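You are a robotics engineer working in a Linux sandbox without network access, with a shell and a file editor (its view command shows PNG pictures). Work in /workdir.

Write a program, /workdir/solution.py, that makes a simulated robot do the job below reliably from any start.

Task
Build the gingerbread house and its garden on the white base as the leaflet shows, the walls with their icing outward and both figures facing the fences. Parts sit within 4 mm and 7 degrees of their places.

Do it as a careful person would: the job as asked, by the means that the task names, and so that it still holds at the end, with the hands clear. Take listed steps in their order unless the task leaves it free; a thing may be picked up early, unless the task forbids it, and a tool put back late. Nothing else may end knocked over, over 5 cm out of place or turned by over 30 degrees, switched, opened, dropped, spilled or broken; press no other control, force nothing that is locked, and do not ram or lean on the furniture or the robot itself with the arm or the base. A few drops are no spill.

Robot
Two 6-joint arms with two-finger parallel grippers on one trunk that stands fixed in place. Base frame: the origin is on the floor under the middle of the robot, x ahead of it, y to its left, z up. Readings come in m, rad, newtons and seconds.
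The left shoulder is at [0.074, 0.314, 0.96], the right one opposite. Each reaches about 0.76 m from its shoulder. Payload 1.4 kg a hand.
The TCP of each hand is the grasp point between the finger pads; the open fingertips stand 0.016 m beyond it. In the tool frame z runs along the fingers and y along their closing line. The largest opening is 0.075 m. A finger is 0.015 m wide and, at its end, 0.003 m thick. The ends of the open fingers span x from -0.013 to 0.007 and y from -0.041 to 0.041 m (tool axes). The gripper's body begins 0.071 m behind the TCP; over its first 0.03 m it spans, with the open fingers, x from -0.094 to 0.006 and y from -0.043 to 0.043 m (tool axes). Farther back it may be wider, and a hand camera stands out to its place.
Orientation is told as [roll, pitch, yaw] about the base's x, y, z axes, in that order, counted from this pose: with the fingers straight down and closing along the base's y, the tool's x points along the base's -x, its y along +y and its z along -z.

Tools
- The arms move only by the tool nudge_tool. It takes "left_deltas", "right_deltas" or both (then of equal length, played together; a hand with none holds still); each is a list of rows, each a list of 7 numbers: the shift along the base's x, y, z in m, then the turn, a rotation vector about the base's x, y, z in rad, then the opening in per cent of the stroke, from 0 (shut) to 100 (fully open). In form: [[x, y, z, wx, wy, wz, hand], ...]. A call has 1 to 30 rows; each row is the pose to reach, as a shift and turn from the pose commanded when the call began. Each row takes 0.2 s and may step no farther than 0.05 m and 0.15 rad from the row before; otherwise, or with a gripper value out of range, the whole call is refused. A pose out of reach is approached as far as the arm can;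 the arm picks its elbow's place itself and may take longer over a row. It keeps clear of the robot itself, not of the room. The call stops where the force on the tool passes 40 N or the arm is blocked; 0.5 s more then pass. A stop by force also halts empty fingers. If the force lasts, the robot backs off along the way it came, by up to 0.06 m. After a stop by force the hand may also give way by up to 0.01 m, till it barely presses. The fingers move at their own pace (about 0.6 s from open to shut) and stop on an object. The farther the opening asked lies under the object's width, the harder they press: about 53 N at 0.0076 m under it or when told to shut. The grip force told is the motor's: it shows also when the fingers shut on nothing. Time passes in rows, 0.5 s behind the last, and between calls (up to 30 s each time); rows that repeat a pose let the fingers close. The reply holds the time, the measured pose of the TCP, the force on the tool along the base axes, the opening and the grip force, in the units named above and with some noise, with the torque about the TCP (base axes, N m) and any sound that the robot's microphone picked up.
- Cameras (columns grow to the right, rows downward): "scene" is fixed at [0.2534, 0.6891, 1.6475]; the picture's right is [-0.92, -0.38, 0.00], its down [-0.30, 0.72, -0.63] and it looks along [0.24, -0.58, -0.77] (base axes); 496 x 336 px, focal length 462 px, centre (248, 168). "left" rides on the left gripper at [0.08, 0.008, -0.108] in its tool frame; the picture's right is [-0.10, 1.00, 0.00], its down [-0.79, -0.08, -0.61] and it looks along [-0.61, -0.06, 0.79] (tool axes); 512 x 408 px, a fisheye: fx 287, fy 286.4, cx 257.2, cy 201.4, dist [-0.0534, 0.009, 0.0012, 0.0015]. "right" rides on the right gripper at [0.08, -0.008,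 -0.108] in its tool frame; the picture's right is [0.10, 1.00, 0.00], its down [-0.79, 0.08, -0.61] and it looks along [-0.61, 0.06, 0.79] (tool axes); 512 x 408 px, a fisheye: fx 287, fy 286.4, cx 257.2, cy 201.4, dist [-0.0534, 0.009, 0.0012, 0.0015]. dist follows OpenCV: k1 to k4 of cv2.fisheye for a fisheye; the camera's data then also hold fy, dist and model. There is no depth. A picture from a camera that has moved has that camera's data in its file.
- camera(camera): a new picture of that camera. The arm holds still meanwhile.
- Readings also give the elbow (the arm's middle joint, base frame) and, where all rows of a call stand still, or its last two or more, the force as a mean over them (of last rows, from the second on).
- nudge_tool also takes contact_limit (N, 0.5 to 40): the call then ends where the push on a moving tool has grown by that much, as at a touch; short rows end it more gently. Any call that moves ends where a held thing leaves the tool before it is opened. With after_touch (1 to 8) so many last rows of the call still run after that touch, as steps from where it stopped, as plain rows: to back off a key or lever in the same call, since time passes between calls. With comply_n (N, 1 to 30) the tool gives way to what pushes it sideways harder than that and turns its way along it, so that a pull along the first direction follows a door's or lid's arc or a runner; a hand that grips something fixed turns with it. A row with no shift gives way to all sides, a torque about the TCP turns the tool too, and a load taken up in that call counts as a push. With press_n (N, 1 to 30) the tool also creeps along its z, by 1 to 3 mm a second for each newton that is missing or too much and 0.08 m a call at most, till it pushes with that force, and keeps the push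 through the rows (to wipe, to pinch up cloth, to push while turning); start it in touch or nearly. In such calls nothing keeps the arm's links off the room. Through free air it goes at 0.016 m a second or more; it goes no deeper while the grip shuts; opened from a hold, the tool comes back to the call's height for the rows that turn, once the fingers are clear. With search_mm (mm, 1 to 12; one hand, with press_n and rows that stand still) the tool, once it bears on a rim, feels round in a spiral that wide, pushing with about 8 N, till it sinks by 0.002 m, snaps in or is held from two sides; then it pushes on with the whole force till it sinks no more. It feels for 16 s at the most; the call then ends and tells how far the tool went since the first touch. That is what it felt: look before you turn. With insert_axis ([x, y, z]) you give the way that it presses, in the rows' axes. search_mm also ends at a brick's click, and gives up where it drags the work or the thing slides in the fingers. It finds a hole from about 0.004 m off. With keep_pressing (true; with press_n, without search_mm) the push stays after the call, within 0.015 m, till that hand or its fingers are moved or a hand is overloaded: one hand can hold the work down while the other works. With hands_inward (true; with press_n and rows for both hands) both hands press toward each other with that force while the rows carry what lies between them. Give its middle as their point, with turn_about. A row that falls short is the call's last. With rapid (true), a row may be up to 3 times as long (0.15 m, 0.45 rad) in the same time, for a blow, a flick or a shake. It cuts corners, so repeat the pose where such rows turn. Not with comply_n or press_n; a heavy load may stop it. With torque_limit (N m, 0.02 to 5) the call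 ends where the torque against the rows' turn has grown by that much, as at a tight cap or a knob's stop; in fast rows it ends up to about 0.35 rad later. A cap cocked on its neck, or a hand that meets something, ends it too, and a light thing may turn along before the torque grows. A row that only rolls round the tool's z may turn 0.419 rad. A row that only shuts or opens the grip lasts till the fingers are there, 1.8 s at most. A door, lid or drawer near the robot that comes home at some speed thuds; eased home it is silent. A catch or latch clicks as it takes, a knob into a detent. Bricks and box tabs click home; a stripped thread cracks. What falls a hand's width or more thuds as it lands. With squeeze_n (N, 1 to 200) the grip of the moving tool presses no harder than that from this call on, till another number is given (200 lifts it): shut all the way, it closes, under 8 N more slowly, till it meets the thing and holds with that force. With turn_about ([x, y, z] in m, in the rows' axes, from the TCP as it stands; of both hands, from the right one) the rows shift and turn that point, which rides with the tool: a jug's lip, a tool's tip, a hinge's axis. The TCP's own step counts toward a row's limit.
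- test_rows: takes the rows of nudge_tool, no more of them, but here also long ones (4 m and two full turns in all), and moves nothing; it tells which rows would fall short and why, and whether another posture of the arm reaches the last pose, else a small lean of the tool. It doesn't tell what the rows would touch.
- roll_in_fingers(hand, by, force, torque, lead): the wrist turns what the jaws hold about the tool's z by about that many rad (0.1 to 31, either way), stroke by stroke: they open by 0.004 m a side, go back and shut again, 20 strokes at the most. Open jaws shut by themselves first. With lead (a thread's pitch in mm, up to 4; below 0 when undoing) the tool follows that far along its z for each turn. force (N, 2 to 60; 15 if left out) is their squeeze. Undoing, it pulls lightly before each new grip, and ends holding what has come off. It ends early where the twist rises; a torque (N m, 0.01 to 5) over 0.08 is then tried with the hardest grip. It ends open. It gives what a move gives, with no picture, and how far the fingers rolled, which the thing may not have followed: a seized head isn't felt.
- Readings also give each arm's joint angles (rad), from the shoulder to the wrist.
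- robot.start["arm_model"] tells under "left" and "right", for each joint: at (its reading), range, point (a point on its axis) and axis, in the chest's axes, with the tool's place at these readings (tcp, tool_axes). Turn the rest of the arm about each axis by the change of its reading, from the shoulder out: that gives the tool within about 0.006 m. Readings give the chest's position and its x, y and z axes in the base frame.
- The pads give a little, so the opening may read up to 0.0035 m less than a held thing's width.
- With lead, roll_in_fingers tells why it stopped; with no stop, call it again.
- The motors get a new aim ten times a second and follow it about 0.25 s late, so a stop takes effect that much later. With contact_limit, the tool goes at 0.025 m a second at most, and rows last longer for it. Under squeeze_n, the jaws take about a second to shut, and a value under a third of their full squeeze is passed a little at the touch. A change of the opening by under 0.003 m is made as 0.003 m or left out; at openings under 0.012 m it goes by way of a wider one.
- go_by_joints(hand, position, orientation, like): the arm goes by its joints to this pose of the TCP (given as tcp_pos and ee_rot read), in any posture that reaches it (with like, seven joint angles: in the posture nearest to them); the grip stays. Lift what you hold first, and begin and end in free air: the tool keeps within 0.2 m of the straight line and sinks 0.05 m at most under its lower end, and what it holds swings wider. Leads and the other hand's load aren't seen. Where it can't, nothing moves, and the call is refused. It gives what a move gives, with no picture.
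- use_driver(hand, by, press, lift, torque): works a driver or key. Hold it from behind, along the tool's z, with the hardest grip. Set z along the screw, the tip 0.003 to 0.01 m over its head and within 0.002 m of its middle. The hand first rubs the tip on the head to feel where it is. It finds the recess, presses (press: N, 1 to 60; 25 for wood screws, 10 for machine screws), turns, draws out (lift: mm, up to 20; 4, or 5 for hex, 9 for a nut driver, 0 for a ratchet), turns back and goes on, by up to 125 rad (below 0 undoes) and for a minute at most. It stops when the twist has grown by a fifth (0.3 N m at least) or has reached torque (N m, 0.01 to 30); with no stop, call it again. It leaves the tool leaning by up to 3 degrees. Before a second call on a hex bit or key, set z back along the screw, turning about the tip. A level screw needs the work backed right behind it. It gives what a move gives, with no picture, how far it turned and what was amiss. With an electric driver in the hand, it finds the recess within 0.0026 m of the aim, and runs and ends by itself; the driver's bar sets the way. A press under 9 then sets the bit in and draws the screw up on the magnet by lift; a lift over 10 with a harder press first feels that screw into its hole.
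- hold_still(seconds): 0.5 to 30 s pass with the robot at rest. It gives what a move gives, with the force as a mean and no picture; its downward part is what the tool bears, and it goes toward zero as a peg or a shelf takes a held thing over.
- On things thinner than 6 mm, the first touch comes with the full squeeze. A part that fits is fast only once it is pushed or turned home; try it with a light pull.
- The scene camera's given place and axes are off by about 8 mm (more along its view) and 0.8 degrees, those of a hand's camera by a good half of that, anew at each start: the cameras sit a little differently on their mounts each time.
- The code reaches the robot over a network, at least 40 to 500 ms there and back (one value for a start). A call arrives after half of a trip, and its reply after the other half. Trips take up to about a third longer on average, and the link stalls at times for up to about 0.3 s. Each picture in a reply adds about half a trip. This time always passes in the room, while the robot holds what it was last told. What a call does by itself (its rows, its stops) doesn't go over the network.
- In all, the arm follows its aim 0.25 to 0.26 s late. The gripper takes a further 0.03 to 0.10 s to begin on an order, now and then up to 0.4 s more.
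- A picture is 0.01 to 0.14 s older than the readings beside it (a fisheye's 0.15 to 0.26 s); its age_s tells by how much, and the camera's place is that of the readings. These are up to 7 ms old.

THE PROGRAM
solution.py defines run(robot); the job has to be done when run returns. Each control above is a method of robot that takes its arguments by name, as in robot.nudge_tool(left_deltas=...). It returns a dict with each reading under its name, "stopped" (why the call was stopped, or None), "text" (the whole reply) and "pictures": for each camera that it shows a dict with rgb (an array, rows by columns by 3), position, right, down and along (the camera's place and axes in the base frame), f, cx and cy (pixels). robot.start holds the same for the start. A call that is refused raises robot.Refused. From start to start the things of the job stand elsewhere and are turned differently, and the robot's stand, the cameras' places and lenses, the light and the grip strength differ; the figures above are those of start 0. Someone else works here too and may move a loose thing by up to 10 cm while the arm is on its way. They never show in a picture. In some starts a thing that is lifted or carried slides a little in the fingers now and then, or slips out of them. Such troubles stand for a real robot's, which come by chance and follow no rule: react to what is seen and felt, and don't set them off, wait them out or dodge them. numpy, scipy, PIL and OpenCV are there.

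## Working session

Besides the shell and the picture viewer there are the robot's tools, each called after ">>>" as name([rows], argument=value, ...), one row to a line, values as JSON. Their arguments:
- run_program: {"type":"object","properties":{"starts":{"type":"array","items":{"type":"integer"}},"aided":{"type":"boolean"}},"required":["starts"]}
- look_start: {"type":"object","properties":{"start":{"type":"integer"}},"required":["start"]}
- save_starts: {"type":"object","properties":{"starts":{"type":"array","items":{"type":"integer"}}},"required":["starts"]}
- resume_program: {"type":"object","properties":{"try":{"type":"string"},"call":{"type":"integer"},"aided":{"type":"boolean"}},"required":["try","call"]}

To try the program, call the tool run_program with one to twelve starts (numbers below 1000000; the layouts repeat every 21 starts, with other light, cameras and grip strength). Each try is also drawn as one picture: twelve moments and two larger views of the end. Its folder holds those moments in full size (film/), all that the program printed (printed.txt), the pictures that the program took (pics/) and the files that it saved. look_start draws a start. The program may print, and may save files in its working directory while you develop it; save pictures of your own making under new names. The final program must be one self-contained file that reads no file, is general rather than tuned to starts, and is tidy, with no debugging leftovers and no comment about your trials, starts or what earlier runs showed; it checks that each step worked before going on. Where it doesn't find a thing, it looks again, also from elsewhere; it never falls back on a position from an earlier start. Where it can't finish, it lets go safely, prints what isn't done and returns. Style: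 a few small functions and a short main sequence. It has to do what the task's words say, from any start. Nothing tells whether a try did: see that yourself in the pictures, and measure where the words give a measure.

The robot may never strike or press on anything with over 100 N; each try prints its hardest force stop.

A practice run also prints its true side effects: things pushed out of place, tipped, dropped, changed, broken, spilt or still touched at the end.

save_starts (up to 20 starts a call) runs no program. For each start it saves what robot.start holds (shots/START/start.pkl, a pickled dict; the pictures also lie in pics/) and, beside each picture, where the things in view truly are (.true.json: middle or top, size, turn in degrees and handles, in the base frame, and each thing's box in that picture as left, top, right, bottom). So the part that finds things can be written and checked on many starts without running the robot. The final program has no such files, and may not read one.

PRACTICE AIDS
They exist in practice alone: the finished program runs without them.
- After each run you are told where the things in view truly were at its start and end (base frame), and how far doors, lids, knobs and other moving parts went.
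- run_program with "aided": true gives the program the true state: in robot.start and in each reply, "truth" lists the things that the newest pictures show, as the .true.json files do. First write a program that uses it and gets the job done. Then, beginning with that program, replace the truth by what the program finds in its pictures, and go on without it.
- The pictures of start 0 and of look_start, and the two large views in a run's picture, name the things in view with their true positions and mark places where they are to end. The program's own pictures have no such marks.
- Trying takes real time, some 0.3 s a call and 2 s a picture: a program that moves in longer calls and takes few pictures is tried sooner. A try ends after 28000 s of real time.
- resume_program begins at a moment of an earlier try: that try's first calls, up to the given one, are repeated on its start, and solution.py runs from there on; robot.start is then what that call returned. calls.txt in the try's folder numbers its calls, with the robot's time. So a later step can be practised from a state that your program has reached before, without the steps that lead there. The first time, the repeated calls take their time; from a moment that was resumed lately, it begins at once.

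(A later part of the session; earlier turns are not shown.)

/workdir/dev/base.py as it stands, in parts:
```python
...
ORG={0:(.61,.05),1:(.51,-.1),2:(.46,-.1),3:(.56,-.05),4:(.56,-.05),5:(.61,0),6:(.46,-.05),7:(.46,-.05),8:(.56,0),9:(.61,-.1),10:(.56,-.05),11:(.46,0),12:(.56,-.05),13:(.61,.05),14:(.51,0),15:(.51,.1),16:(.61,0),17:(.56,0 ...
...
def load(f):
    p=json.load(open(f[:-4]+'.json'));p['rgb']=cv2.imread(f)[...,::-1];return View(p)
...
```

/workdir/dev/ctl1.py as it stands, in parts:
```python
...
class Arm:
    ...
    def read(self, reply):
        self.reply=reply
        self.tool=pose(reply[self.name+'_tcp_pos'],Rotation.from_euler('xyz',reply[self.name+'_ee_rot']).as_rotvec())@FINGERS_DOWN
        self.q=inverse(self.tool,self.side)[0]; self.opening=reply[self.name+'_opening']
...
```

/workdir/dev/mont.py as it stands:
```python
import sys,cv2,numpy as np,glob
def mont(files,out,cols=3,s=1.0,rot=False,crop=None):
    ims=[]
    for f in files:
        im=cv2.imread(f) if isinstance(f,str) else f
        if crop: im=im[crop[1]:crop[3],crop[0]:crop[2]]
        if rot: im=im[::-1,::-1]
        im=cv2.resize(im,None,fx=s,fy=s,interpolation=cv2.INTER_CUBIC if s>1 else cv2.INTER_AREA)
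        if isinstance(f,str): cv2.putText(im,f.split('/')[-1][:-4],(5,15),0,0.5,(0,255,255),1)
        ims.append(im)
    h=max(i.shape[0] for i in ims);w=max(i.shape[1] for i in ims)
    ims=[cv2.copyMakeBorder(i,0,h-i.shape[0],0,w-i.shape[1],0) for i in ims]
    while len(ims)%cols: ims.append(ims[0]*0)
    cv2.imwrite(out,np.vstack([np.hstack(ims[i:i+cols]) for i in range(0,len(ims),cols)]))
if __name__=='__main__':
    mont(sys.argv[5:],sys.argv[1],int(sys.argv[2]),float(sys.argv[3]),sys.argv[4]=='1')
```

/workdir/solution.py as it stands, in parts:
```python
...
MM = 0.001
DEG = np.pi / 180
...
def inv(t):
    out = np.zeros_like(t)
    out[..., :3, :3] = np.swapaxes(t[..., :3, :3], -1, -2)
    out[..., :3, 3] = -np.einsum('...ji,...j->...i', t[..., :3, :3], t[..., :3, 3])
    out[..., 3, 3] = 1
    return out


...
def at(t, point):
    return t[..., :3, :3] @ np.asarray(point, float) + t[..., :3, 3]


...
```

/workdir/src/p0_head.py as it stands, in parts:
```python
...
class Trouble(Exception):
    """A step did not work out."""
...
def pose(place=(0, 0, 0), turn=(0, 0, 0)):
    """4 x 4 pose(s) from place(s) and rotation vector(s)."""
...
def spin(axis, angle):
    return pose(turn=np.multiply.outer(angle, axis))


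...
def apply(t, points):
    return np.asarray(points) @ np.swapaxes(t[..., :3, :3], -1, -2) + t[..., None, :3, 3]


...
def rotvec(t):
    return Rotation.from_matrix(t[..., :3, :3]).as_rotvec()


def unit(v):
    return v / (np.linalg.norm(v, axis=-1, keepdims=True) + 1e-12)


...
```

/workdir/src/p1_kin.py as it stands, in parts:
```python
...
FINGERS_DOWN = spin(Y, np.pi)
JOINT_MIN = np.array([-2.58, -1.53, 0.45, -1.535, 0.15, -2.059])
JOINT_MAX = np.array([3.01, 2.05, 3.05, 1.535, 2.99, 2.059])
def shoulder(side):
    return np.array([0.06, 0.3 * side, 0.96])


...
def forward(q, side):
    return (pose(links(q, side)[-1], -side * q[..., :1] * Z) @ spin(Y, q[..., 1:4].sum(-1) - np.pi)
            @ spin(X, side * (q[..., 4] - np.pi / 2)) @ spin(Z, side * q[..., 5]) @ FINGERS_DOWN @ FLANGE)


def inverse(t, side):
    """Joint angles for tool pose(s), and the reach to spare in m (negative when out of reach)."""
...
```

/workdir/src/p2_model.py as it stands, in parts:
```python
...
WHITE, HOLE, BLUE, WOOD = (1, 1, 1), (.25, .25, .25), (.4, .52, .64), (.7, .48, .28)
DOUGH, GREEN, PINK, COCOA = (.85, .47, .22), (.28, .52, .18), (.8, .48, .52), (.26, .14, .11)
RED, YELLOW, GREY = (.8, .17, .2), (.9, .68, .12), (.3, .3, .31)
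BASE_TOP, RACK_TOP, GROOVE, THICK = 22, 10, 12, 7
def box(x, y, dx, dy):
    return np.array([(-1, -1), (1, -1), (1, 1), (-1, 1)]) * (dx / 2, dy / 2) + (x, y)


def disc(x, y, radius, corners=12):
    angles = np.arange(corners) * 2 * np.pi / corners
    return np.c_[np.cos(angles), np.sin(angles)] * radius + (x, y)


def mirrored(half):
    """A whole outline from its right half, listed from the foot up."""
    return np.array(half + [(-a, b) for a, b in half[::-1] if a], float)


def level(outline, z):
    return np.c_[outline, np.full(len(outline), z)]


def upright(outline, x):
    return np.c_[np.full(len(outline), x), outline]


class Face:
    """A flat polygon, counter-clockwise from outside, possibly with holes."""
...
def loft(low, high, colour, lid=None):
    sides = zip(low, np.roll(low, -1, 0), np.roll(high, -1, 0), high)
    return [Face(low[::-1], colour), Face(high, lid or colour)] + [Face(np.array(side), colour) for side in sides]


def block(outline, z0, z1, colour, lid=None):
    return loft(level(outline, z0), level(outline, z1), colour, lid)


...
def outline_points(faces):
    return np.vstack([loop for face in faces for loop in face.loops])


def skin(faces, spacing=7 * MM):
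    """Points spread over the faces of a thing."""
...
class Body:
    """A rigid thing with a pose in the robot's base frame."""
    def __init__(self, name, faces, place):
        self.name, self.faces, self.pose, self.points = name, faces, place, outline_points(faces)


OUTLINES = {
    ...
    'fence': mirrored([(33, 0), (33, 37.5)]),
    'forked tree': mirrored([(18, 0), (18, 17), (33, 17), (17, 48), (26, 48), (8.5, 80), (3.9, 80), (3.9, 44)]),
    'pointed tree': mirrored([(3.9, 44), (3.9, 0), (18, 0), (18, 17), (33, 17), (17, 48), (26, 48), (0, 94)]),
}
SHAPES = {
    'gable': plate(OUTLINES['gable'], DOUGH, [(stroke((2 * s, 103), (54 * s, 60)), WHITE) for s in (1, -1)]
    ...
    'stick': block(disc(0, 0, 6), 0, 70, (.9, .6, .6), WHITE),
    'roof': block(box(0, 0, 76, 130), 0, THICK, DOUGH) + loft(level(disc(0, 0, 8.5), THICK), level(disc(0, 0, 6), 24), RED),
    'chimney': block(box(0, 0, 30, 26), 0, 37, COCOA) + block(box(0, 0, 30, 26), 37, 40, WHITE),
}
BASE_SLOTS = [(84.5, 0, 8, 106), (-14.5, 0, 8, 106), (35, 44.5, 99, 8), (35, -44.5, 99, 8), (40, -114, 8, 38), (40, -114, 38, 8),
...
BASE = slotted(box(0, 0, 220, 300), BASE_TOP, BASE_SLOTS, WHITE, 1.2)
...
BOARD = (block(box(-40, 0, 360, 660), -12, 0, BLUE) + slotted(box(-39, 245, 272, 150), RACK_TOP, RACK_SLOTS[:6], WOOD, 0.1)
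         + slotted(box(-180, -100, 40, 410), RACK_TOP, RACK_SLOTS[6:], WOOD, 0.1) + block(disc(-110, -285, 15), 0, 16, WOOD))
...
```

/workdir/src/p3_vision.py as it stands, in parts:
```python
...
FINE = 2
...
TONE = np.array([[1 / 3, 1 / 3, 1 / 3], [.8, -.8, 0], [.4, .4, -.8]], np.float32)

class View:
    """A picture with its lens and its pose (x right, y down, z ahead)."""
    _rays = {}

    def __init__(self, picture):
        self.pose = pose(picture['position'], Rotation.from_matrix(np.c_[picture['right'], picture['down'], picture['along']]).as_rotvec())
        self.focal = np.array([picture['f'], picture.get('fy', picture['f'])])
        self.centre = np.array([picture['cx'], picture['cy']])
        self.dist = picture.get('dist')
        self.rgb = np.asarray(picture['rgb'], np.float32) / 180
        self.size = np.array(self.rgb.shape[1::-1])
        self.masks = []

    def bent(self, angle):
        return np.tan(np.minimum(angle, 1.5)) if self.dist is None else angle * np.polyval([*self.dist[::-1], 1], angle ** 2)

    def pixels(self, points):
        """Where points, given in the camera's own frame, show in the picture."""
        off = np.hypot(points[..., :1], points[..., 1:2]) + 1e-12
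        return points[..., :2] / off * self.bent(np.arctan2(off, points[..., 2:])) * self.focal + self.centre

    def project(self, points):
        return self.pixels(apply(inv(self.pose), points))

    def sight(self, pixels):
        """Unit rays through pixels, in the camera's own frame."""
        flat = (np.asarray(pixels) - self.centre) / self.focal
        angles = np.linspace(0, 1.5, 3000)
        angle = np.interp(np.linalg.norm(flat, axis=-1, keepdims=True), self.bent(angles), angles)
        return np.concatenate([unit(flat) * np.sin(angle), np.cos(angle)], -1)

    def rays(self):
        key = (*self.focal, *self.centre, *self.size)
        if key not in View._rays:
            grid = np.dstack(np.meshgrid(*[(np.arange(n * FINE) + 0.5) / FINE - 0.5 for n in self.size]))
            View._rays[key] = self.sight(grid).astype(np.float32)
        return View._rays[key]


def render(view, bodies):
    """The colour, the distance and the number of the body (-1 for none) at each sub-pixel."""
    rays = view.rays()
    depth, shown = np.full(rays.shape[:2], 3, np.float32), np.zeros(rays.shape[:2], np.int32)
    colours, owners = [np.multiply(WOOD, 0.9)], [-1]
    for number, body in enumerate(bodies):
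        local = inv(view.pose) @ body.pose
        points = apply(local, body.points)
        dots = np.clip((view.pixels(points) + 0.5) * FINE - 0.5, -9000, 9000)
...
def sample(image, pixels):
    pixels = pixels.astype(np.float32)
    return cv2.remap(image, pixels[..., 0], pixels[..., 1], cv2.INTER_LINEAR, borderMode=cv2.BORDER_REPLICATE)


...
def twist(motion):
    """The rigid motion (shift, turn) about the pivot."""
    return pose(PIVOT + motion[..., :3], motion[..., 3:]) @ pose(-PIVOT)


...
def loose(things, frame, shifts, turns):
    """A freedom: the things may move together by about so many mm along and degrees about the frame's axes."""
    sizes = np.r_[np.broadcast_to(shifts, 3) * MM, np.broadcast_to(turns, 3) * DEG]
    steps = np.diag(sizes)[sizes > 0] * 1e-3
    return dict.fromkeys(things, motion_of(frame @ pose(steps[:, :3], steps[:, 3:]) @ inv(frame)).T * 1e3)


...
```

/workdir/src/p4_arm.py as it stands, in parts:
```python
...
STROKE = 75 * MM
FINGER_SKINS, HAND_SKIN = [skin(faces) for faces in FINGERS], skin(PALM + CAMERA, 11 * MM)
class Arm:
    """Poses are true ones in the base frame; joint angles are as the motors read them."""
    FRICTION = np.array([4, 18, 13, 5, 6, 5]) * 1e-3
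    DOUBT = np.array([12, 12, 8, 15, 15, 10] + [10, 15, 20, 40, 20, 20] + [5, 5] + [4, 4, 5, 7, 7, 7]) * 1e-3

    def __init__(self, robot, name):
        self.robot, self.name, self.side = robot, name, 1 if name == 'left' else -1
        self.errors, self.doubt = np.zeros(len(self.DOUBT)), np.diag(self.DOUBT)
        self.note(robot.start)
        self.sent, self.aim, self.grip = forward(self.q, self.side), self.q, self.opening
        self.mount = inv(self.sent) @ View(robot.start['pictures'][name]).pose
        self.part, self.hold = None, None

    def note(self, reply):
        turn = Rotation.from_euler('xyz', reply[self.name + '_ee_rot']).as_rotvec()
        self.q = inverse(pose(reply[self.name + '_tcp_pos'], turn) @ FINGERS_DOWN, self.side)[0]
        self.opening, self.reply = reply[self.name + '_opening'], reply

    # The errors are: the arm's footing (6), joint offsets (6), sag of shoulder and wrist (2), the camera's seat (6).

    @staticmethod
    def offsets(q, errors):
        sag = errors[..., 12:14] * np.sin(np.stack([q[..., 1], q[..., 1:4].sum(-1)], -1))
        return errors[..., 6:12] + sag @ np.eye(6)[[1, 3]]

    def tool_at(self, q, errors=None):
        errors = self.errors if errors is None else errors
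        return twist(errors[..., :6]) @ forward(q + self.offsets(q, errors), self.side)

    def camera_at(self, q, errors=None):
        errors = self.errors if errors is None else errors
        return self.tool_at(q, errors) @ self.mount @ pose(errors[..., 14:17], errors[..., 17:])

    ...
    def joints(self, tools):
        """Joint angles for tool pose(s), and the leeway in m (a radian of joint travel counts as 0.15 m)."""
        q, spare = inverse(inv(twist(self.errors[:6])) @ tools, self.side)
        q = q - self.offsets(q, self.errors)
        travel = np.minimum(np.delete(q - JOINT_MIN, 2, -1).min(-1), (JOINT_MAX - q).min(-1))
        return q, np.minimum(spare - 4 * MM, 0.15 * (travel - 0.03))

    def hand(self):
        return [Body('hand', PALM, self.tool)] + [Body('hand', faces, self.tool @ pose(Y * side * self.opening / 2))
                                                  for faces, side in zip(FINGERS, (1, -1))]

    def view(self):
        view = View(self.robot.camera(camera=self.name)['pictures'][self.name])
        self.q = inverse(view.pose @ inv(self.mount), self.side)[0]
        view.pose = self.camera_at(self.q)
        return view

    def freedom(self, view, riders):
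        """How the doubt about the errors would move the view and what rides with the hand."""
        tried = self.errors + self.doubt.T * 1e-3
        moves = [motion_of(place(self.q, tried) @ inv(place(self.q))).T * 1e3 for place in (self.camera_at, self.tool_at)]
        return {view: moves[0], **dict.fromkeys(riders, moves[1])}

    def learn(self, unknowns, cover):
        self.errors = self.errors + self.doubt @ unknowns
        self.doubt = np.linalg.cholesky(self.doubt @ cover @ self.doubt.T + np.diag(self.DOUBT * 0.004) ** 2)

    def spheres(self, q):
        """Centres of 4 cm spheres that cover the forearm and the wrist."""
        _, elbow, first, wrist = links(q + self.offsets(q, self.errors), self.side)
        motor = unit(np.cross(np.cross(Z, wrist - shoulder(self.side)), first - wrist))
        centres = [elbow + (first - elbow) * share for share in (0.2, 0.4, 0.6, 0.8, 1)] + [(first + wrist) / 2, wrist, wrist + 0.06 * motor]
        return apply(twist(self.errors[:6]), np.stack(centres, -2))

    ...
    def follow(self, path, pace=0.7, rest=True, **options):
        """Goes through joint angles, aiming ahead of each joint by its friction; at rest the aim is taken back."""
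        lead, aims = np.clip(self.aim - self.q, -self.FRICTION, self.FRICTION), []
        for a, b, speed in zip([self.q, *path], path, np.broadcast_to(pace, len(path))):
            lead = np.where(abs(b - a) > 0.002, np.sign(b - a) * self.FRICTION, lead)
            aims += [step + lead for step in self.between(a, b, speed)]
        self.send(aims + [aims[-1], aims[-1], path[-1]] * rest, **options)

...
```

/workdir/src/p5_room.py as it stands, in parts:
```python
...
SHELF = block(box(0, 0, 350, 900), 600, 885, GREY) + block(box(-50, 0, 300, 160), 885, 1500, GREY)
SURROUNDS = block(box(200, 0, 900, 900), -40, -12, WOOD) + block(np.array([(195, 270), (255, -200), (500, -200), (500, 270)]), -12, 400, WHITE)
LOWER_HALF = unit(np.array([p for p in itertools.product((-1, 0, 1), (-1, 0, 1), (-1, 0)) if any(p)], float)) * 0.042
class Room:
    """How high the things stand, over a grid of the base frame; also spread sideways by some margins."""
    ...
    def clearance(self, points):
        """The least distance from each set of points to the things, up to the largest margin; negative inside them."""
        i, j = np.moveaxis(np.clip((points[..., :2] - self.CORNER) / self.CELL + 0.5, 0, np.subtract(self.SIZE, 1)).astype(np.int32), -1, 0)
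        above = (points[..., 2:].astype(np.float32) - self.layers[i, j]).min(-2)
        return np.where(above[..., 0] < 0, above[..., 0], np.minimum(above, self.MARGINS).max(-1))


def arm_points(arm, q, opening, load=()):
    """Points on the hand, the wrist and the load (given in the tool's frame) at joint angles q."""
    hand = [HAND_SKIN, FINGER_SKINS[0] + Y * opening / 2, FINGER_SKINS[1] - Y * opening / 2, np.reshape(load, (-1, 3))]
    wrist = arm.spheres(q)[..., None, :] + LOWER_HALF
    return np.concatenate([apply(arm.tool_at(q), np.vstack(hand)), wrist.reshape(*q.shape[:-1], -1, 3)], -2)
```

View /workdir/tmp/m.png

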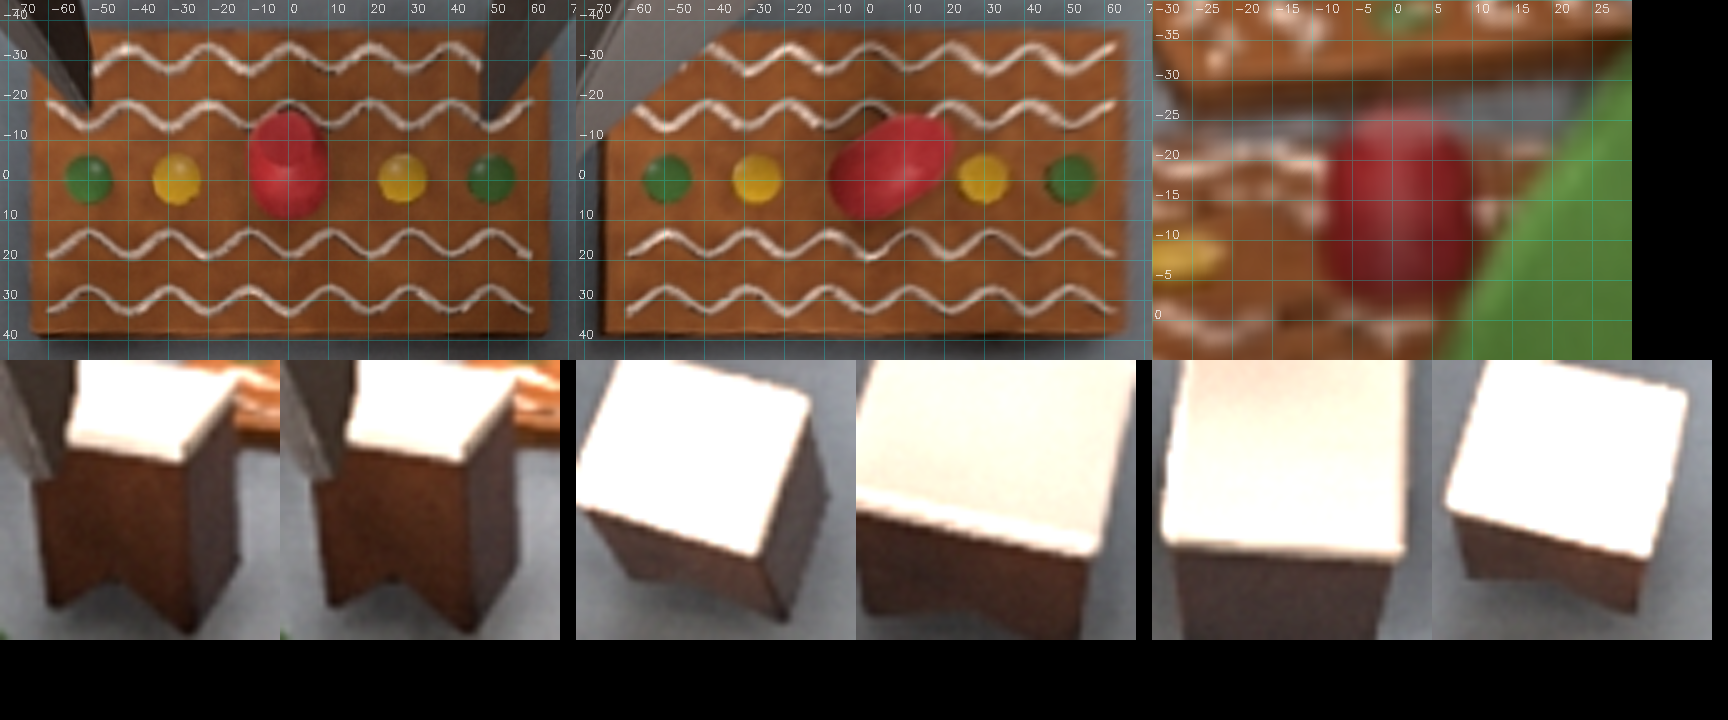

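```bash
cd /workdir; python3 - <<'E'
import re
s=open('src/p2_model.py').read()
s=s.replace("""    'roof': block(box(0, 0, 76, 130), 0, THICK, DOUGH) + loft(level(disc(0, 0, 8.5), THICK), level(disc(0, 0, 6), 24), RED),
    'chimney': block(box(0, 0, 30, 26), 0, 37, COCOA) + block(box(0, 0, 30, 26), 37, 40, WHITE),
""","""    'roof': block(box(0, 0, 130, 76), 0, THICK, DOUGH) + block(disc(0, 0, 9.5), THICK, 19, RED)
            + loft(level(disc(0, 0, 9.5), 19), level(disc(0, 0, 6.5), 24), RED)
            + [Face(level(disc(x * s, 0, 6), THICK + 0.8), tint) for x, tint in ((28, YELLOW), (50.5, GREEN)) for s in (1, -1)],
    'chimney': loft(upright(CHIMNEY, -13), upright(CHIMNEY, 13), COCOA) + block(box(0, 0, 26, 30), 37, 40, WHITE),
""")
s=s.replace("SHAPES = {","CHIMNEY = mirrored([(0, 11.7), (15, 0), (15, 37)])\nSHAPES = {")
s=s.replace("(8.5, 80), (3.9, 80), (3.9, 44)])","(8.5, 80), (5.5, 80), (4, 78), (4, 44)])").replace("[(3.9, 44), (3.9, 0), (18, 0)","[(4, 44), (4, 0), (18, 0)")
s=s.replace("""        self.name, self.faces, self.pose, self.points = name, faces, place, outline_points(faces)
""","""        self.name, self.faces, self.pose, self.points = name, faces, place, outline_points(faces)
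        self.seat = None
""")
open('src/p2_model.py','w').write(s)

s=open('src/p3_vision.py').read()
a=s.index("class View:");b=s.index("    def bent(")
s=s[:a]+'''class View:
    """A picture with its lens and its pose (x right, y down, z ahead)."""

    def __init__(self, picture):
        self.pose = pose(picture['position'], Rotation.from_matrix(np.c_[picture['right'], picture['down'], picture['along']]).as_rotvec())
        self.focal = np.array([picture['f'], picture.get('fy', picture['f'])])
        self.centre = np.array([picture['cx'], picture['cy']])
        self.dist = picture.get('dist')
        self.rgb = np.asarray(picture['rgb'], np.float32) / 180
        self.size = np.array(self.rgb.shape[1::-1])
        self.masks, self.grid = [], None

'''+s[b:]
a=s.index("    def rays(self):");b=s.index("def render(")
s=s[:a]+'''    def rays(self):
        if self.grid is None:
            self.grid = self.sight(np.dstack(np.meshgrid(*[(np.arange(n * FINE) + 0.5) / FINE - 0.5 for n in self.size]))).astype(np.float32)
        return self.grid


'''+s[b:]
s+='''

# ---------------------------------------------------------------- finding things by their colours

def overhead(view, middle, cells, cell):
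    """A blank view straight down from the same place, which shows a square of 2 x cells pixels round the middle."""
    offset = (view.pose[:3, 3] - middle) / cell
    return View(dict(position=view.pose[:3, 3], right=X, down=-Y, along=-Z, f=offset[2], cx=cells + offset[0], cy=cells - offset[1],
                     rgb=np.zeros((2 * cells + 1, 2 * cells + 1, 3))))


def tones(rgb):
    """Colours as brightness and two hues, such that shade counts little."""
    total = rgb.sum(-1, keepdims=True) + 0.06
    return np.concatenate([0.14 * np.log(total), rgb @ TONE[1:].T / total], -1)


class Chart:
    """A view redrawn from above, and how badly the known things explain each of its pixels."""

    def __init__(self, view, known, middle, cells, cell):
        self.view, flat = view, overhead(view, middle, cells, cell)
        pixels = view.project(apply(flat.pose, flat.sight(np.dstack(np.meshgrid(*map(np.arange, flat.size))))))
        hidden = cv2.dilate((render(view, view.masks)[2][::FINE, ::FINE] >= 0).astype(np.float32), np.ones((13, 13)))
        hidden[np.linalg.norm(np.dstack(np.meshgrid(*map(np.arange, view.size))) - view.centre, axis=-1) > 290] = 1
        hidden[[0, -1]] = hidden[:, [0, -1]] = 1
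        self.clear, seen = sample(hidden, pixels) < 0.1, sample(view.rgb, pixels)
        drawn, _, owner = (layer[::FINE, ::FINE] for layer in render(flat, known))
        usable = self.clear & (owner >= 0)
        gain = np.median(seen[usable] / drawn[usable], 0) if usable.sum() > 300 else 1
        self.tones = tones(seen / gain)
        self.unexplained = self.misfit(drawn)

    def misfit(self, colour):
        return (1 - np.exp(-((self.tones - tones(colour)) ** 2).sum(-1) / 0.13 ** 2)) * self.clear


def scan(charts, faces, rests, middle, cell):
    """For each way to rest, the place in the charts that a thing explains best, with the area gained in m^2; the best come first."""
    cells, found = int(np.linalg.norm(outline_points(faces), axis=1).max() * 1.3 / cell), []
    palette = np.unique([face.colour for face in faces], axis=0)
    gains = [[(chart.unexplained - chart.misfit(colour * 0.95)).astype(np.float32) for colour in palette] for chart in charts]
    flats = [overhead(chart.view, rests[0][:3, 3] * (1, 1, 0) + middle * Z, cells, cell) for chart in charts]
    for rest in rests:
        total = 0
        for flat, gain in zip(flats, gains):
            drawn, _, owner = (layer[::FINE, ::FINE] for layer in render(flat, [Body('', faces, rest)]))
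            kind = np.where(owner < 0, -1, np.linalg.norm(tones(drawn)[..., None, :] - tones(palette), axis=-1).argmin(-1))
            total = total + sum(cv2.filter2D(layer, -1, (kind == k).astype(np.float32), borderType=cv2.BORDER_CONSTANT) for k, layer in enumerate(gain))
        row, column = np.array(np.unravel_index(total.argmax(), total.shape)) - len(total) // 2
        found.append((total.max() * cell ** 2, pose((middle - rests[0][:3, 3]) * (1, 1, 0) + (column * cell, -row * cell, 0)) @ rest))
    return sorted(found, key=lambda item: -item[0])
'''
open('src/p3_vision.py','w').write(s)
E
cat > tmp/h.py <<'E'
exec(open('/workdir/dev/base.py').read())
for s in range(20):
    class Rb: start=pickle.load(open(f'shots/{s}/start.pkl','rb'))
    t=time.time();V=[]
    for n in('left','right'):
        arm=Arm(Rb,n);v=View(Rb.start['pictures'][n]);v.masks=arm.hand();V.append(v)
    mid=np.array([.54,0,.76]);K=[]
    C=[Chart(v,[],mid,110,0.005) for v in V]
    f=scan(C,BOARD+BASE,[pose((.54,0,.752),Z*a*DEG) for a in(-8,-4,0,4,8)],mid,0.005)
    print(s,'%.2f'%(time.time()-t),'%.3f'%f[0][0],(f[0][1][:2,3]-ORG[s])*1e3,rotvec(f[0][1])[2]/DEG)
E
python3 tmp/h.py
```

```text
0 1.00 0.063 [-15.  15.] 0.0
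1 0.89 0.096 [5. 5.] -4.0
2 0.76 0.104 [ 5. 15.] 4.0
3 0.69 0.095 [0. 0.] 0.0
4 0.65 0.089 [ 5. -5.] -4.0
5 0.66 0.060 [-25.  -5.] 0.0
6 0.66 0.134 [ 10. -10.] 0.0
7 0.78 0.114 [ 10. -25.] 0.0
8 0.69 0.094 [  5. -15.] -4.0
9 0.66 0.063 [ 45. -15.] 4.0
10 0.67 0.105 [-10.  -5.] 4.0
11 0.66 0.097 [ 0. -5.] 0.0
12 0.66 0.103 [0. 0.] 4.0
13 0.68 0.068 [ 5. 10.] 4.0
14 0.67 0.114 [ 15. -10.] 0.0
15 0.68 0.075 [-20.  10.] 0.0
16 0.69 0.091 [-10.   0.] 0.0
17 0.66 0.113 [-5.  5.] 0.0
18 0.64 0.112 [-5.  5.] 0.0
19 0.64 0.102 [  0. -20.] -4.0
```

```bash
cd /workdir; python3 - <<'E'
s=open('src/p4_arm.py').read()
s=s.replace("DOUBT = np.array([12, 12, 8, 15, 15, 10]","DOUBT = np.array([16, 16, 8, 15, 15, 25]")
s=s.replace("""        self.errors, self.doubt = np.zeros(len(self.DOUBT)), np.diag(self.DOUBT)
""","""        self.errors, self.doubt, self.slop = np.zeros(len(self.DOUBT)), np.diag(self.DOUBT), pose()
""")
s=s.replace("""the camera's seat (6).
""","""the camera's seat (6).
    # The slop is what they left unexplained at the last look.
""")
s=s.replace("return twist(errors[..., :6]) @ forward(q + self.offsets(q, errors), self.side)","return self.slop @ twist(errors[..., :6]) @ forward(q + self.offsets(q, errors), self.side)")
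s=s.replace("inverse(inv(twist(self.errors[:6])) @ tools, self.side)","inverse(inv(self.slop @ twist(self.errors[:6])) @ tools, self.side)")
s=s.replace("""        self.q = inverse(view.pose @ inv(self.mount), self.side)[0]
        view.pose = self.camera_at(self.q)
        return view
""","""        self.q, self.slop = inverse(view.pose @ inv(self.mount), self.side)[0], pose()
        view.pose, view.masks = self.camera_at(self.q), self.hand()
        return view
""")
s=s.replace("""    def learn(self, unknowns, cover):
        self.errors = self.errors + self.doubt @ unknowns
""","""    def learn(self, view, unknowns, cover):
        self.errors = self.errors + self.doubt @ unknowns
        self.slop = view.pose @ inv(self.camera_at(self.q))
""")
open('src/p4_arm.py','w').write(s)
s=open('src/p5_room.py').read()
a=s.index("def arm_points")
s=s[:a]+'''def arm_points(arm, q, opening, load=()):
    """Points on the hand, the wrist and the load (given in the tool's frame) at joint angles q."""
    tool = arm.tool_at(q)
    apart = tool[..., None, :3, 1] * np.asarray(opening)[..., None, None] / 2
    wrist = (arm.spheres(q)[..., None, :] + LOWER_HALF).reshape(*q.shape[:-1], -1, 3)
    return np.concatenate([apply(tool, np.vstack([HAND_SKIN, np.reshape(load, (-1, 3))])), wrist,
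                           apply(tool, FINGER_SKINS[0]) + apart, apply(tool, FINGER_SKINS[1]) - apart], -2)


def raised(arm, q, height):
    """Joint angles that hold the tool higher and a little nearer, turned about as before."""
    tool = arm.tool_at(q)
    inward = unit((shoulder(arm.side) - tool[:3, 3]) * (1, 1, 0))
    return np.clip(arm.joints(pose(height * (Z + 0.3 * inward)) @ tool)[0], JOINT_MIN + 0.04, JOINT_MAX - 0.04) if height else q


def route(arm, room, goal, load=()):
    """The lowest way by the joints to the goal that keeps clear of the things; nearer to them only at its ends."""
    ends = room.clearance(arm_points(arm, np.array([arm.q, goal]), arm.opening, load))
    best, heights = (-np.inf, None), (0, 0.03, 0.07, 0.12)
    for first, last, middle in sorted(itertools.product(heights, heights, (0, 0.06, 0.14)), key=sum):
        a, b = raised(arm, arm.q, first), raised(arm, goal, last)
        path = [a, raised(arm, (a + b) / 2, middle), b, goal]
        steps = np.array([q for p, r in zip([arm.q, *path], path) for q in arm.between(p, r, 0.35)])
        gone = np.cumsum(np.linalg.norm(np.diff(arm.tool_at(np.vstack([arm.q, steps]))[:, :3, 3], axis=0), axis=1))
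        wanted = np.minimum(15 * MM, np.minimum(ends[0] + 0.15 * gone, ends[1] + 0.15 * (gone[-1] - gone)) - 2.5 * MM)
        spare = (room.clearance(arm_points(arm, steps, arm.opening, load)) - wanted).min()
        if spare >= 0:
            return path
        best = max(best, (spare, path), key=lambda item: item[0])
    if best[0] < -6 * MM:
        raise Trouble(f'the {arm.name} arm has no free way')
    return best[1]
'''
open('src/p5_room.py','w').write(s)
E
cat > src/p6_scene.py <<'E'


# ---------------------------------------------------------------- what is known of the kit, and looking at it

BOARD_HEIGHT = 0.752


class Seat:
    """A place for a part: a pose on a support, the depth and width of its slot, and the poses by which the part comes there."""

    def __init__(self, support, place, depth=0, width=0, way=()):
        self.support, self.place, self.depth, self.width = support, place, depth * MM, width * MM
        self.way = list(way) or [pose(Z * (self.depth + 28 * MM))]

    @property
    def pose(self):
        return self.support.pose @ self.place


def spot(x, y, z=0, yaw=0):
    return pose(np.array([x, y, z]) * MM, Z * yaw * DEG)


class Scene:
    def __init__(self, robot):
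        self.arms = [Arm(robot, 'left'), Arm(robot, 'right')]
        kit = pose((0.54, 0, BOARD_HEIGHT))
        self.board, self.base = Body('board', BOARD, kit), Body('base', BASE, kit)
        self.parts = [Body(kind, SHAPES[kind], kit @ spot(x, y)) for kind, x, y in RACKED]
        for part, (kind, x, y) in zip(self.parts, RACKED):
            part.seat = Seat(self.board, spot(x, y), 16 if kind == 'stick' else RACK_TOP, 10)
        self.busy = self.arms[0]

    def on(self, support):
        return [support] + [part for part in self.parts if part.seat and part.seat.support is support]

    def room(self, *but):
        things = [self.board, self.base, Body('', SURROUNDS, self.board.pose), Body('', SHELF, pose())]
        return Room(things + [part for part in self.parts if part.seat and part not in but])

    def travel(self, arm, goal):
        """Takes an arm through free air to joint angles, after parking the other one."""
        if arm is not self.busy:
            self.park(self.busy)
            self.busy = arm
        load = apply(arm.hold, skin(arm.part.faces)) if arm.part else ()
        arm.follow(route(arm, self.room(), goal, load))

    def park(self, arm):
        self.travel(arm, inverse(pose((0.24, 0.5 * arm.side, 0.99)) @ FINGERS_DOWN, arm.side)[0])

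    def look(self, arm, reaches=(14, 4)):
        """Takes a picture and places it by the board and the base; the arm's calibration learns from that."""
        view = arm.view()
        if arm.part:
            arm.part.pose = arm.tool @ arm.hold
        riders = view.masks + [arm.part] * bool(arm.part)
        freedoms = [arm.freedom(view, riders), loose([view] + riders, view.pose, 0.7, 0.15),
                    loose(self.on(self.base), self.base.pose, (1.5, 1.5, 0), (0, 0, 0.4))]
        found, view.agree = fit([view], [self.board, self.base], self.parts, freedoms, reaches)
        arm.learn(view, *found[0])
        return view

    def refine(self, views, part, freedom, reaches=(10, 4)):
        """Fits a part to placed views; gives the share of its edges that agree."""
        good, total = fit(views, [self.board, self.base] + self.parts, [], [freedom], reaches)[1][part]
        return good / (total + 10)

    def find_kit(self):
        """Finds the board in the pictures of both hands, and starts their calibration."""
        for x, y, pitch in ((0.3, 0.19, 0), (0.42, 0.19, -20), (0.3, 0.33, -10), (0.36, 0.16, 10)):
            views = []
            for arm in self.arms:
                arm.follow([inverse(pose((x, y * arm.side, 0.99), Y * pitch * DEG) @ FINGERS_DOWN, arm.side)[0]])
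                arm.errors, arm.doubt = np.zeros(len(arm.DOUBT)), np.diag(arm.DOUBT)
                views.append(arm.view())
            middle, kit = np.array([0.54, 0, BOARD_HEIGHT + 8 * MM]), self.on(self.board) + [self.base]
            charts = [Chart(view, [], middle, 110, 5 * MM) for view in views]
            place = scan(charts, BOARD + BASE, [pose((0.54, 0, BOARD_HEIGHT), Z * yaw * DEG) for yaw in range(-16, 17, 4)], middle, 5 * MM)[0][1]
            for body in kit:
                body.pose = place @ body.seat.place if body.seat else place
            for arm, view, doubt in zip(self.arms, views, (1, 0)):
                freedoms = [arm.freedom(view, view.masks), loose([view] + view.masks, view.pose, 1.5, 0.3),
                            loose(kit, place, np.array([15, 15, 0]) * doubt + 0.01, np.array([0, 0, 2]) * doubt)]
                found, agree = fit([view], [self.board, self.base] + self.parts, [], freedoms, (44, 22, 10, 4))
                arm.learn(view, *found[0])
                view.agree = agree
            if all(view.agree[self.base][0] > 0.6 * view.agree[self.base][1] + 20 for view in views):
                return
        raise Trouble('the kit was not found')

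    def vantages(self, arm, target, distance):
        """Joint angles from which the arm's camera has the target in clear view, well above the things."""
        luck = np.random.default_rng(len(self.parts) + int(arm.reply['clock']))
        tools = pose(turn=luck.uniform(-0.7, 0.7, (900, 3)) * (1, 1, 0)) @ spin(Z, luck.uniform(-2.2, 2.2, 900)) @ FINGERS_DOWN
        cameras = tools @ arm.mount
        rays = unit(cameras[:, :3, 2] - 0.25 * cameras[:, :3, 1])
        tools[:, :3, 3] = target - distance * rays - cameras[:, :3, 3]
        q, leeway = arm.joints(tools)
        q = q[(leeway > 8 * MM) & (rays[:, 2] < -0.6) & (tools[:, 2, 3] > BOARD_HEIGHT + 0.09)][:120]
        return q[self.room().clearance(arm_points(arm, q, STROKE)) > 20 * MM] if len(q) else q

    def calibrate(self, arm):
        """Looks at the kit from the postures that teach most about the arm's errors."""
        for x, y in ((-40, 60), (-20, 130), (0, 20), (-60, 100)):
            q = self.vantages(arm, at(self.board.pose, np.array([x, y * arm.side, 20]) * MM), 0.25)
            if len(q):
                tried = arm.errors + arm.doubt.T[:, None] * 1e-3
                moves = inv(arm.camera_at(q)) @ arm.camera_at(q, tried)
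                unsure = np.sqrt(((moves[..., :3, 3] * 3) ** 2).sum((0, 2)) + ((moves[..., :3, :3] - np.eye(3)) ** 2).sum((0, 2, 3)) / 2)
                self.travel(arm, q[np.argmax(unsure / (4 + abs(q - arm.q).max(1)))])
                self.look(arm, (30, 10, 4))
E
cat > src/p7_plan.py <<'E'


# ---------------------------------------------------------------- choosing arm, grip and stops

PAD = 8 * MM
LEANS = np.array([0] + [a * s for a in range(3, 34, 3) for s in (1, -1)]) * DEG
Grips = collections.namedtuple('Grips', 'tools widths costs')
Stance = collections.namedtuple('Stance', 'seat lean cage opening')
Leg = collections.namedtuple('Leg', 'cost arm grip width source target')


def grips(kind, points, widths, most=80):
    """Ways to hold a part: the pads' middle at one of the points, closing at one of the yaws that have a width, tilted to and fro."""
    found, outline = [], outline_points(SHAPES[kind])
    for (point, cost), (yaw, width), tilt in itertools.product(points, widths.items(), range(-most, most + 1, 10 if len(points) * len(widths) > 4 else 5)):
        tool = spot(*point, yaw) @ spin(X, tilt * DEG) @ FINGERS_DOWN @ spin(Z, np.pi / 2) @ pose(-Z * PAD)
        x, _, z = apply(inv(tool), outline).T
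        low = apply(tool, np.vstack([HAND_SKIN, *FINGER_SKINS]))[:, 2].min() < (THICK + 1.5) * MM
        if ((z > -55 * MM) | (x > 15 * MM) & (z > -85 * MM)).all() and not (kind == 'roof' and low):
            found.append((tool, width * MM, cost + 0.6 * (tilt / 60) ** 2 + 0.1 * tool[2, 0]))
    return Grips(*map(np.array, zip(*found)))


BY_FACES = {0: THICK, 180: THICK}
GRIPS = {
    'gable': grips('gable', [((0, 0, 80), 0), ((0, 22, 64), 0.3), ((0, -22, 64), 0.3)], BY_FACES),
    'wall': grips('wall', [((0, 0, 48), 0), ((0, 18, 48), 0.3), ((0, -18, 48), 0.3)], BY_FACES),
    'figure': grips('figure', [((0, 0, 45), 0)], BY_FACES),
    'fence': grips('fence', [((0, 0, 28), 0)], BY_FACES),
    'forked tree': grips('forked tree', [((0, 0, 58), 0), ((0, 0, 36), 0.3)], BY_FACES),
    'pointed tree': grips('pointed tree', [((0, 0, 80), 0)], BY_FACES),
    'stick': grips('stick', [((0, 0, 52), 0)], dict.fromkeys(range(0, 360, 20), 12), 60),
    'roof': grips('roof', [((0, 0, 18.5), 0)], dict.fromkeys(range(0, 360, 15), 19), 50),
    'chimney': grips('chimney', [((0, 0, 26), 0)], {0: 26, 90: 30, 180: 26, 270: 30}, 70),
}


def sunk(seat, lean):
    """How high above its seat a leaning plate comes to rest in the slot."""
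    reach = (seat.width - THICK * MM * np.cos(lean)) / np.tan(max(abs(lean), 1e-3)) - THICK * MM / 2 * np.sin(abs(lean)) + 1 * MM
    return max(0, seat.depth - reach) if lean else 0


def cages(arm, part, seat, tools, lean):
    """For each grip, the least leaning pose within reach whose open fingers stand on both sides of the upright plate, and that opening."""
    found, openings, points = np.zeros_like(tools), np.full(len(tools), np.inf), skin(part.faces)
    for more in np.radians([20, 16, 12, 8, 4, 0]):
        pivots = pose(at(tools, Z * PAD))
        leaning = pivots @ spin(Y, lean + np.sign(lean) * more) @ inv(pivots) @ tools
        x, y, z = np.moveaxis(apply(inv(leaning), points), -1, 0)
        between = (z < 18 * MM) & (x < 10 * MM) & (x > 1.2 * z - 28 * MM)
        low, high = np.where(between, y, 1).min(1), np.where(between, y, -1).max(1)
        leaning = leaning @ pose(np.outer((low + high) / 2, Y))
        good = (arm.joints(seat.pose @ leaning)[1] > 1 * MM) & (high - low < STROKE - 12 * MM)
        found[good], openings[good] = leaning[good], (high - low)[good] + 10 * MM
    return found, openings


def stances(arm, room, part, seat):
    """For each grip, what it costs to hold the part at this seat, and how it is best done."""
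    tools, widths, _ = GRIPS[part.name]
    costs, best = np.full(len(tools), np.inf), [None] * len(tools)
    for lean in LEANS if part.name in OUTLINES and seat.depth else [0]:
        toll = (lean / (9 * DEG)) ** 2 + 0.3 * bool(lean)
        path = seat.pose @ np.array([pose(Z * sunk(seat, lean))] + seat.way)[:, None] @ spin(Y, lean) @ tools
        q, leeway = arm.joints(path)
        k = np.nonzero((leeway.min(0) > 1 * MM) & (costs > toll + 0.2))[0]
        cage, opening = cages(arm, part, seat, tools[k], lean) if lean and len(k) else (tools[k], widths[k] + 18 * MM)
        k, cage, opening = (values[opening < 1] for values in (k, cage, opening))
        if not len(k):
            continue
        free, spare = arm.joints(seat.pose @ np.array([cage, cage @ pose(-Z * 45 * MM)]))
        clear = np.minimum(room.clearance(arm_points(arm, q[:, k], widths[k])).min(0), room.clearance(arm_points(arm, free, opening)).min(0))
        spare = np.minimum(spare.min(0), leeway.min(0)[k])
        cost = toll + np.interp(clear / MM, (1.9, 2, 4, 6, 10), (1e3, 4, 1.5, 0.5, 0)) + np.interp(spare / MM, (0, 0.1, 4, 12), (1e3, 1, 0.4, 0))
        for i in np.nonzero(cost < np.minimum(costs[k], 100))[0]:
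            costs[k[i]], best[k[i]] = cost[i], Stance(seat, lean, cage[i], opening[i])
    return costs, best


def plan(scene, part, goals, stops):
    """The first leg of the cheapest way to bring a part to one of the goals, setting it down at stops to change the grip if that pays."""
    room, known = scene.room(part), {}

    def leg(source, target):
        legs = []
        for arm in scene.arms:
            for seat in (source, target):
                if (arm, seat) not in known:
                    known[arm, seat] = stances(arm, room, part, seat)
            costs = known[arm, source][0] + known[arm, target][0] + GRIPS[part.name].costs
            k = costs.argmin()
            legs.append(Leg(costs[k] + 3, arm, GRIPS[part.name].tools[k], GRIPS[part.name].widths[k], known[arm, source][1][k], known[arm, target][1][k]))
        return min(legs, key=lambda item: item.cost)

    cost, first = min(((item.cost, item) for item in (leg(part.seat, goal) for goal in goals)), key=lambda item: item[0])
    for stop in stops if cost > 7 else ():
        total = leg(part.seat, stop).cost + min(leg(stop, goal).cost for goal in goals)
        if total < cost:
            cost, first = total, leg(part.seat, stop)
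    if cost == np.inf:
        raise Trouble(f'no arm can bring the {part.name} to its place')
    return first
E
cat > dev/base.py.new <<'E'
E
rm dev/base.py.new
sed -i "s/for f in ('p0_head','p1_kin','p2_model','p3_vision','p4_arm','p5_room'):/for f in [os.path.basename(f)[:-3] for f in sorted(glob.glob('\/workdir\/src\/p*.py'))]:/" dev/base.py
cat > tmp/e.py <<'E'
exec(open('/workdir/dev/base.py').read())
class Rb: start=pickle.load(open('shots/0/start.pkl','rb'))
print({k:len(g.tools) for k,g in GRIPS.items()},len(HAND_SKIN),len(FINGER_SKINS[0]))
def desc(l):
    g=l.grip;return '%s c%.1f tilt%3d cam%s lean %d/%d open %d/%d to %s'%(l.arm.name[0],l.cost,np.degrees(np.arccos(-g[2,2])),'dn' if g[2,0]<0 else 'up',round(l.source.lean/DEG),round(l.target.lean/DEG),l.source.opening/MM,l.target.opening/MM,(l.target.seat.place[:2,3]*1e3).round())
for o in [(0.46,-.1),(.51,.1),(.56,-.05),(.61,-.1),(.61,.05)]:
    S=Scene(Rb);K=pose((*o,0.752));S.board.pose=S.base.pose=K
    for p in S.parts:p.pose=p.seat.pose
    def B(x,y,yaw=0,way=()): return Seat(S.base,spot(x,y,10,yaw),12,8,way)
    def W(s): return [B(35,44.5*s,-90*s,[spot(-20,0,60,28*t),spot(12,0,18,28*t),spot(2,0,18,0)]) for t in(1,-1)]
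    P=S.parts;print(o)
    for i,goals in [(1,[B(84.5,0,180)]),(0,[B(-14.5,0)]),(2,W(1)),(3,W(-1)),(8,[B(40,-114),B(40,-114,180)]),(9,[B(40,-114,a,[spot(0,0,95)]) for a in(90,-90)]),(5,[B(0,112)]),(4,[B(-45,-114)]),(10,[B(-85,120)]),(6,[B(-90,52),B(-90,52,180)]),(7,[B(-90,-52),B(-90,-52,180)])]:
        p=P[i];t=time.time()
        stops={'gable':[B(-14.5,0,a) for a in(0,180)]+[Seat(S.board,spot(20,245,0,a),10,10) for a in(0,180)],'wall':W(1)*(i==3 and 0)+[Seat(S.board,spot(-90,245,0,a),10,10) for a in(0,180)],'figure':[B(-90,52*s,a) for a in(0,180) for s in(1,-1)]}.get(p.name,[])
        try:
            for _ in range(3):
                l=plan(S,p,goals,stops);p.seat=l.target.seat;p.pose=p.seat.pose;print('  ',p.name,desc(l),'%.1fs'%(time.time()-t))
                if p.seat in goals:break
        except Trouble as e: print('  ',e);p.seat=goals[0];p.pose=p.seat.pose
E
python3 tmp/e.py
```

```text
{'gable': 88, 'wall': 94, 'figure': 66, 'fence': 66, 'forked tree': 132, 'pointed tree': 66, 'stick': 234, 'roof': 216, 'chimney': 116} 567 301
(0.46, -0.1)
   gable l c3.0 tilt  9 camdn lean 0/0 open 25/25 to [ 20. 245.] 1.8s
   gable r c3.3 tilt 50 camdn lean 0/0 open 25/25 to [84.  0.] 2.4s
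   gable l c3.2 tilt 29 camdn lean 0/0 open 25/25 to [-14.   0.] 0.6s
   wall r c4.6 tilt 29 camdn lean -3/0 open 17/25 to [35. 44.] 1.5s
   wall l c3.0 tilt  0 camdn lean 0/0 open 25/25 to [-90. 245.] 2.0s
   wall r c3.3 tilt 20 camdn lean 0/0 open 25/25 to [ 35. -44.] 3.4s
   forked tree r c3.0 tilt  4 camdn lean 0/0 open 25/25 to [  40. -114.] 1.8s
   no arm can bring the pointed tree to its place
   figure l c3.0 tilt 15 camdn lean 0/0 open 25/25 to [  0. 112.] 0.8s
   figure r c3.0 tilt  9 camdn lean 0/0 open 25/25 to [ -45. -114.] 0.8s
   stick r c3.0 tilt  9 camdn lean 0/0 open 30/30 to [-85. 120.] 0.3s
   fence l c3.1 tilt  0 camdn lean 0/0 open 25/25 to [-90.  52.] 1.2s
   fence r c3.1 tilt  0 camdn lean 0/0 open 25/25 to [-90. -52.] 1.4s
(0.51, 0.1)
   gable l c4.1 tilt 39 camup lean 0/6 open 25/20 to [84.  0.] 0.5s
   gable l c4.0 tilt  9 camdn lean -6/0 open 19/25 to [-14.   0.] 0.5s
   wall l c3.2 tilt 20 camdn lean 0/0 open 25/25 to [35. 44.] 1.2s
   wall l c3.9 tilt 29 camdn lean 0/0 open 25/25 to [ 35. -44.] 1.3s
   forked tree r c3.4 tilt 24 camup lean 0/0 open 25/25 to [  40. -114.] 1.8s
   no arm can bring the pointed tree to its place
   figure l c3.0 tilt  4 camdn lean 0/0 open 25/25 to [  0. 112.] 0.7s
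   figure l c3.0 tilt 15 camdn lean 0/0 open 25/25 to [ -45. -114.] 0.7s
   stick l c3.2 tilt 39 camdn lean 0/0 open 30/30 to [-85. 120.] 0.3s
   fence l c3.1 tilt  0 camdn lean 0/0 open 25/25 to [-90.  52.] 1.4s
   fence l c3.2 tilt  4 camdn lean 0/0 open 25/25 to [-90. -52.] 1.2s
(0.56, -0.05)
   gable l c13.4 tilt 20 camup lean -12/24 open 23/37 to [84.  0.] 1.6s
   gable l c6.1 tilt 50 camdn lean -12/0 open 23/25 to [-14.   0.] 0.5s
   wall l c7.1 tilt 29 camdn lean -3/-15 open 17/20 to [35. 44.] 2.8s
   wall l c3.0 tilt  9 camdn lean 0/0 open 25/25 to [-90. 245.] 1.8s
   wall r c7.6 tilt 39 camdn lean 12/-6 open 23/18 to [ 35. -44.] 3.3s
   forked tree r c4.2 tilt 24 camup lean 0/6 open 25/20 to [  40. -114.] 1.4s
   no arm can bring the pointed tree to its place
   figure l c3.1 tilt 24 camup lean 0/0 open 25/25 to [  0. 112.] 0.8s
   figure r c3.1 tilt 29 camdn lean 0/0 open 25/25 to [ -45. -114.] 0.7s
   stick r c3.1 tilt 29 camdn lean 0/0 open 30/30 to [-85. 120.] 0.3s
   fence l c3.3 tilt  9 camdn lean 0/0 open 25/25 to [-90.  52.] 1.1s
   fence r c3.1 tilt  0 camdn lean 0/0 open 25/25 to [-90. -52.] 1.2s
(0.61, -0.1)
   gable l c8.1 tilt 59 camdn lean -9/-12 open 24/25 to [-14.   0.] 0.9s
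   gable r c17.2 tilt  0 camdn lean -18/27 open 25/37 to [84.  0.] 1.7s
   gable l c11.6 tilt 59 camdn lean -21/-9 open 29/22 to [-14.   0.] 1.0s
   wall r c18.4 tilt 50 camdn lean -18/-12 open 23/20 to [35. 44.] 2.2s
   wall l c3.0 tilt  9 camdn lean 0/0 open 25/25 to [-90. 245.] 1.5s
   wall r c8.1 tilt 39 camdn lean 15/-6 open 22/18 to [ 35. -44.] 2.7s
   forked tree r c6.6 tilt 29 camdn lean 0/-15 open 25/25 to [  40. -114.] 1.0s
   no arm can bring the pointed tree to its place
   figure l c4.9 tilt 45 camup lean 0/-6 open 25/21 to [  0. 112.] 0.6s
   figure r c3.2 tilt 34 camdn lean 0/0 open 25/25 to [ -45. -114.] 0.6s
   stick r c3.1 tilt 29 camdn lean 0/0 open 30/30 to [-85. 120.] 0.2s
   fence r c3.3 tilt  9 camup lean 0/0 open 25/25 to [-90.  52.] 1.2s
   fence r c3.1 tilt  0 camdn lean 0/0 open 25/25 to [-90. -52.] 1.1s
(0.61, 0.05)
   gable l c15.9 tilt 20 camup lean -15/27 open 24/41 to [84.  0.] 0.9s
   gable l c12.2 tilt 20 camdn lean -21/-12 open 37/26 to [-14.   0.] 1.0s
   wall l c5.9 tilt 39 camdn lean -6/-9 open 18/19 to [35. 44.] 0.8s
   no arm can bring the wall to its place
   forked tree r c7.6 tilt 39 camdn lean 0/-18 open 25/25 to [  40. -114.] 1.3s
   no arm can bring the pointed tree to its place
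   figure l c4.4 tilt 20 camup lean 0/-9 open 25/21 to [  0. 112.] 0.5s
   figure l c5.8 tilt 39 camdn lean 0/-12 open 25/22 to [ -45. -114.] 0.6s
   stick r c3.3 tilt 50 camdn lean 0/0 open 30/30 to [-85. 120.] 0.2s
   fence l c3.2 tilt  4 camdn lean 0/0 open 25/25 to [-90.  52.] 1.2s
   fence l c3.7 tilt 29 camdn lean 0/0 open 25/25 to [-90. -52.] 1.1s
```

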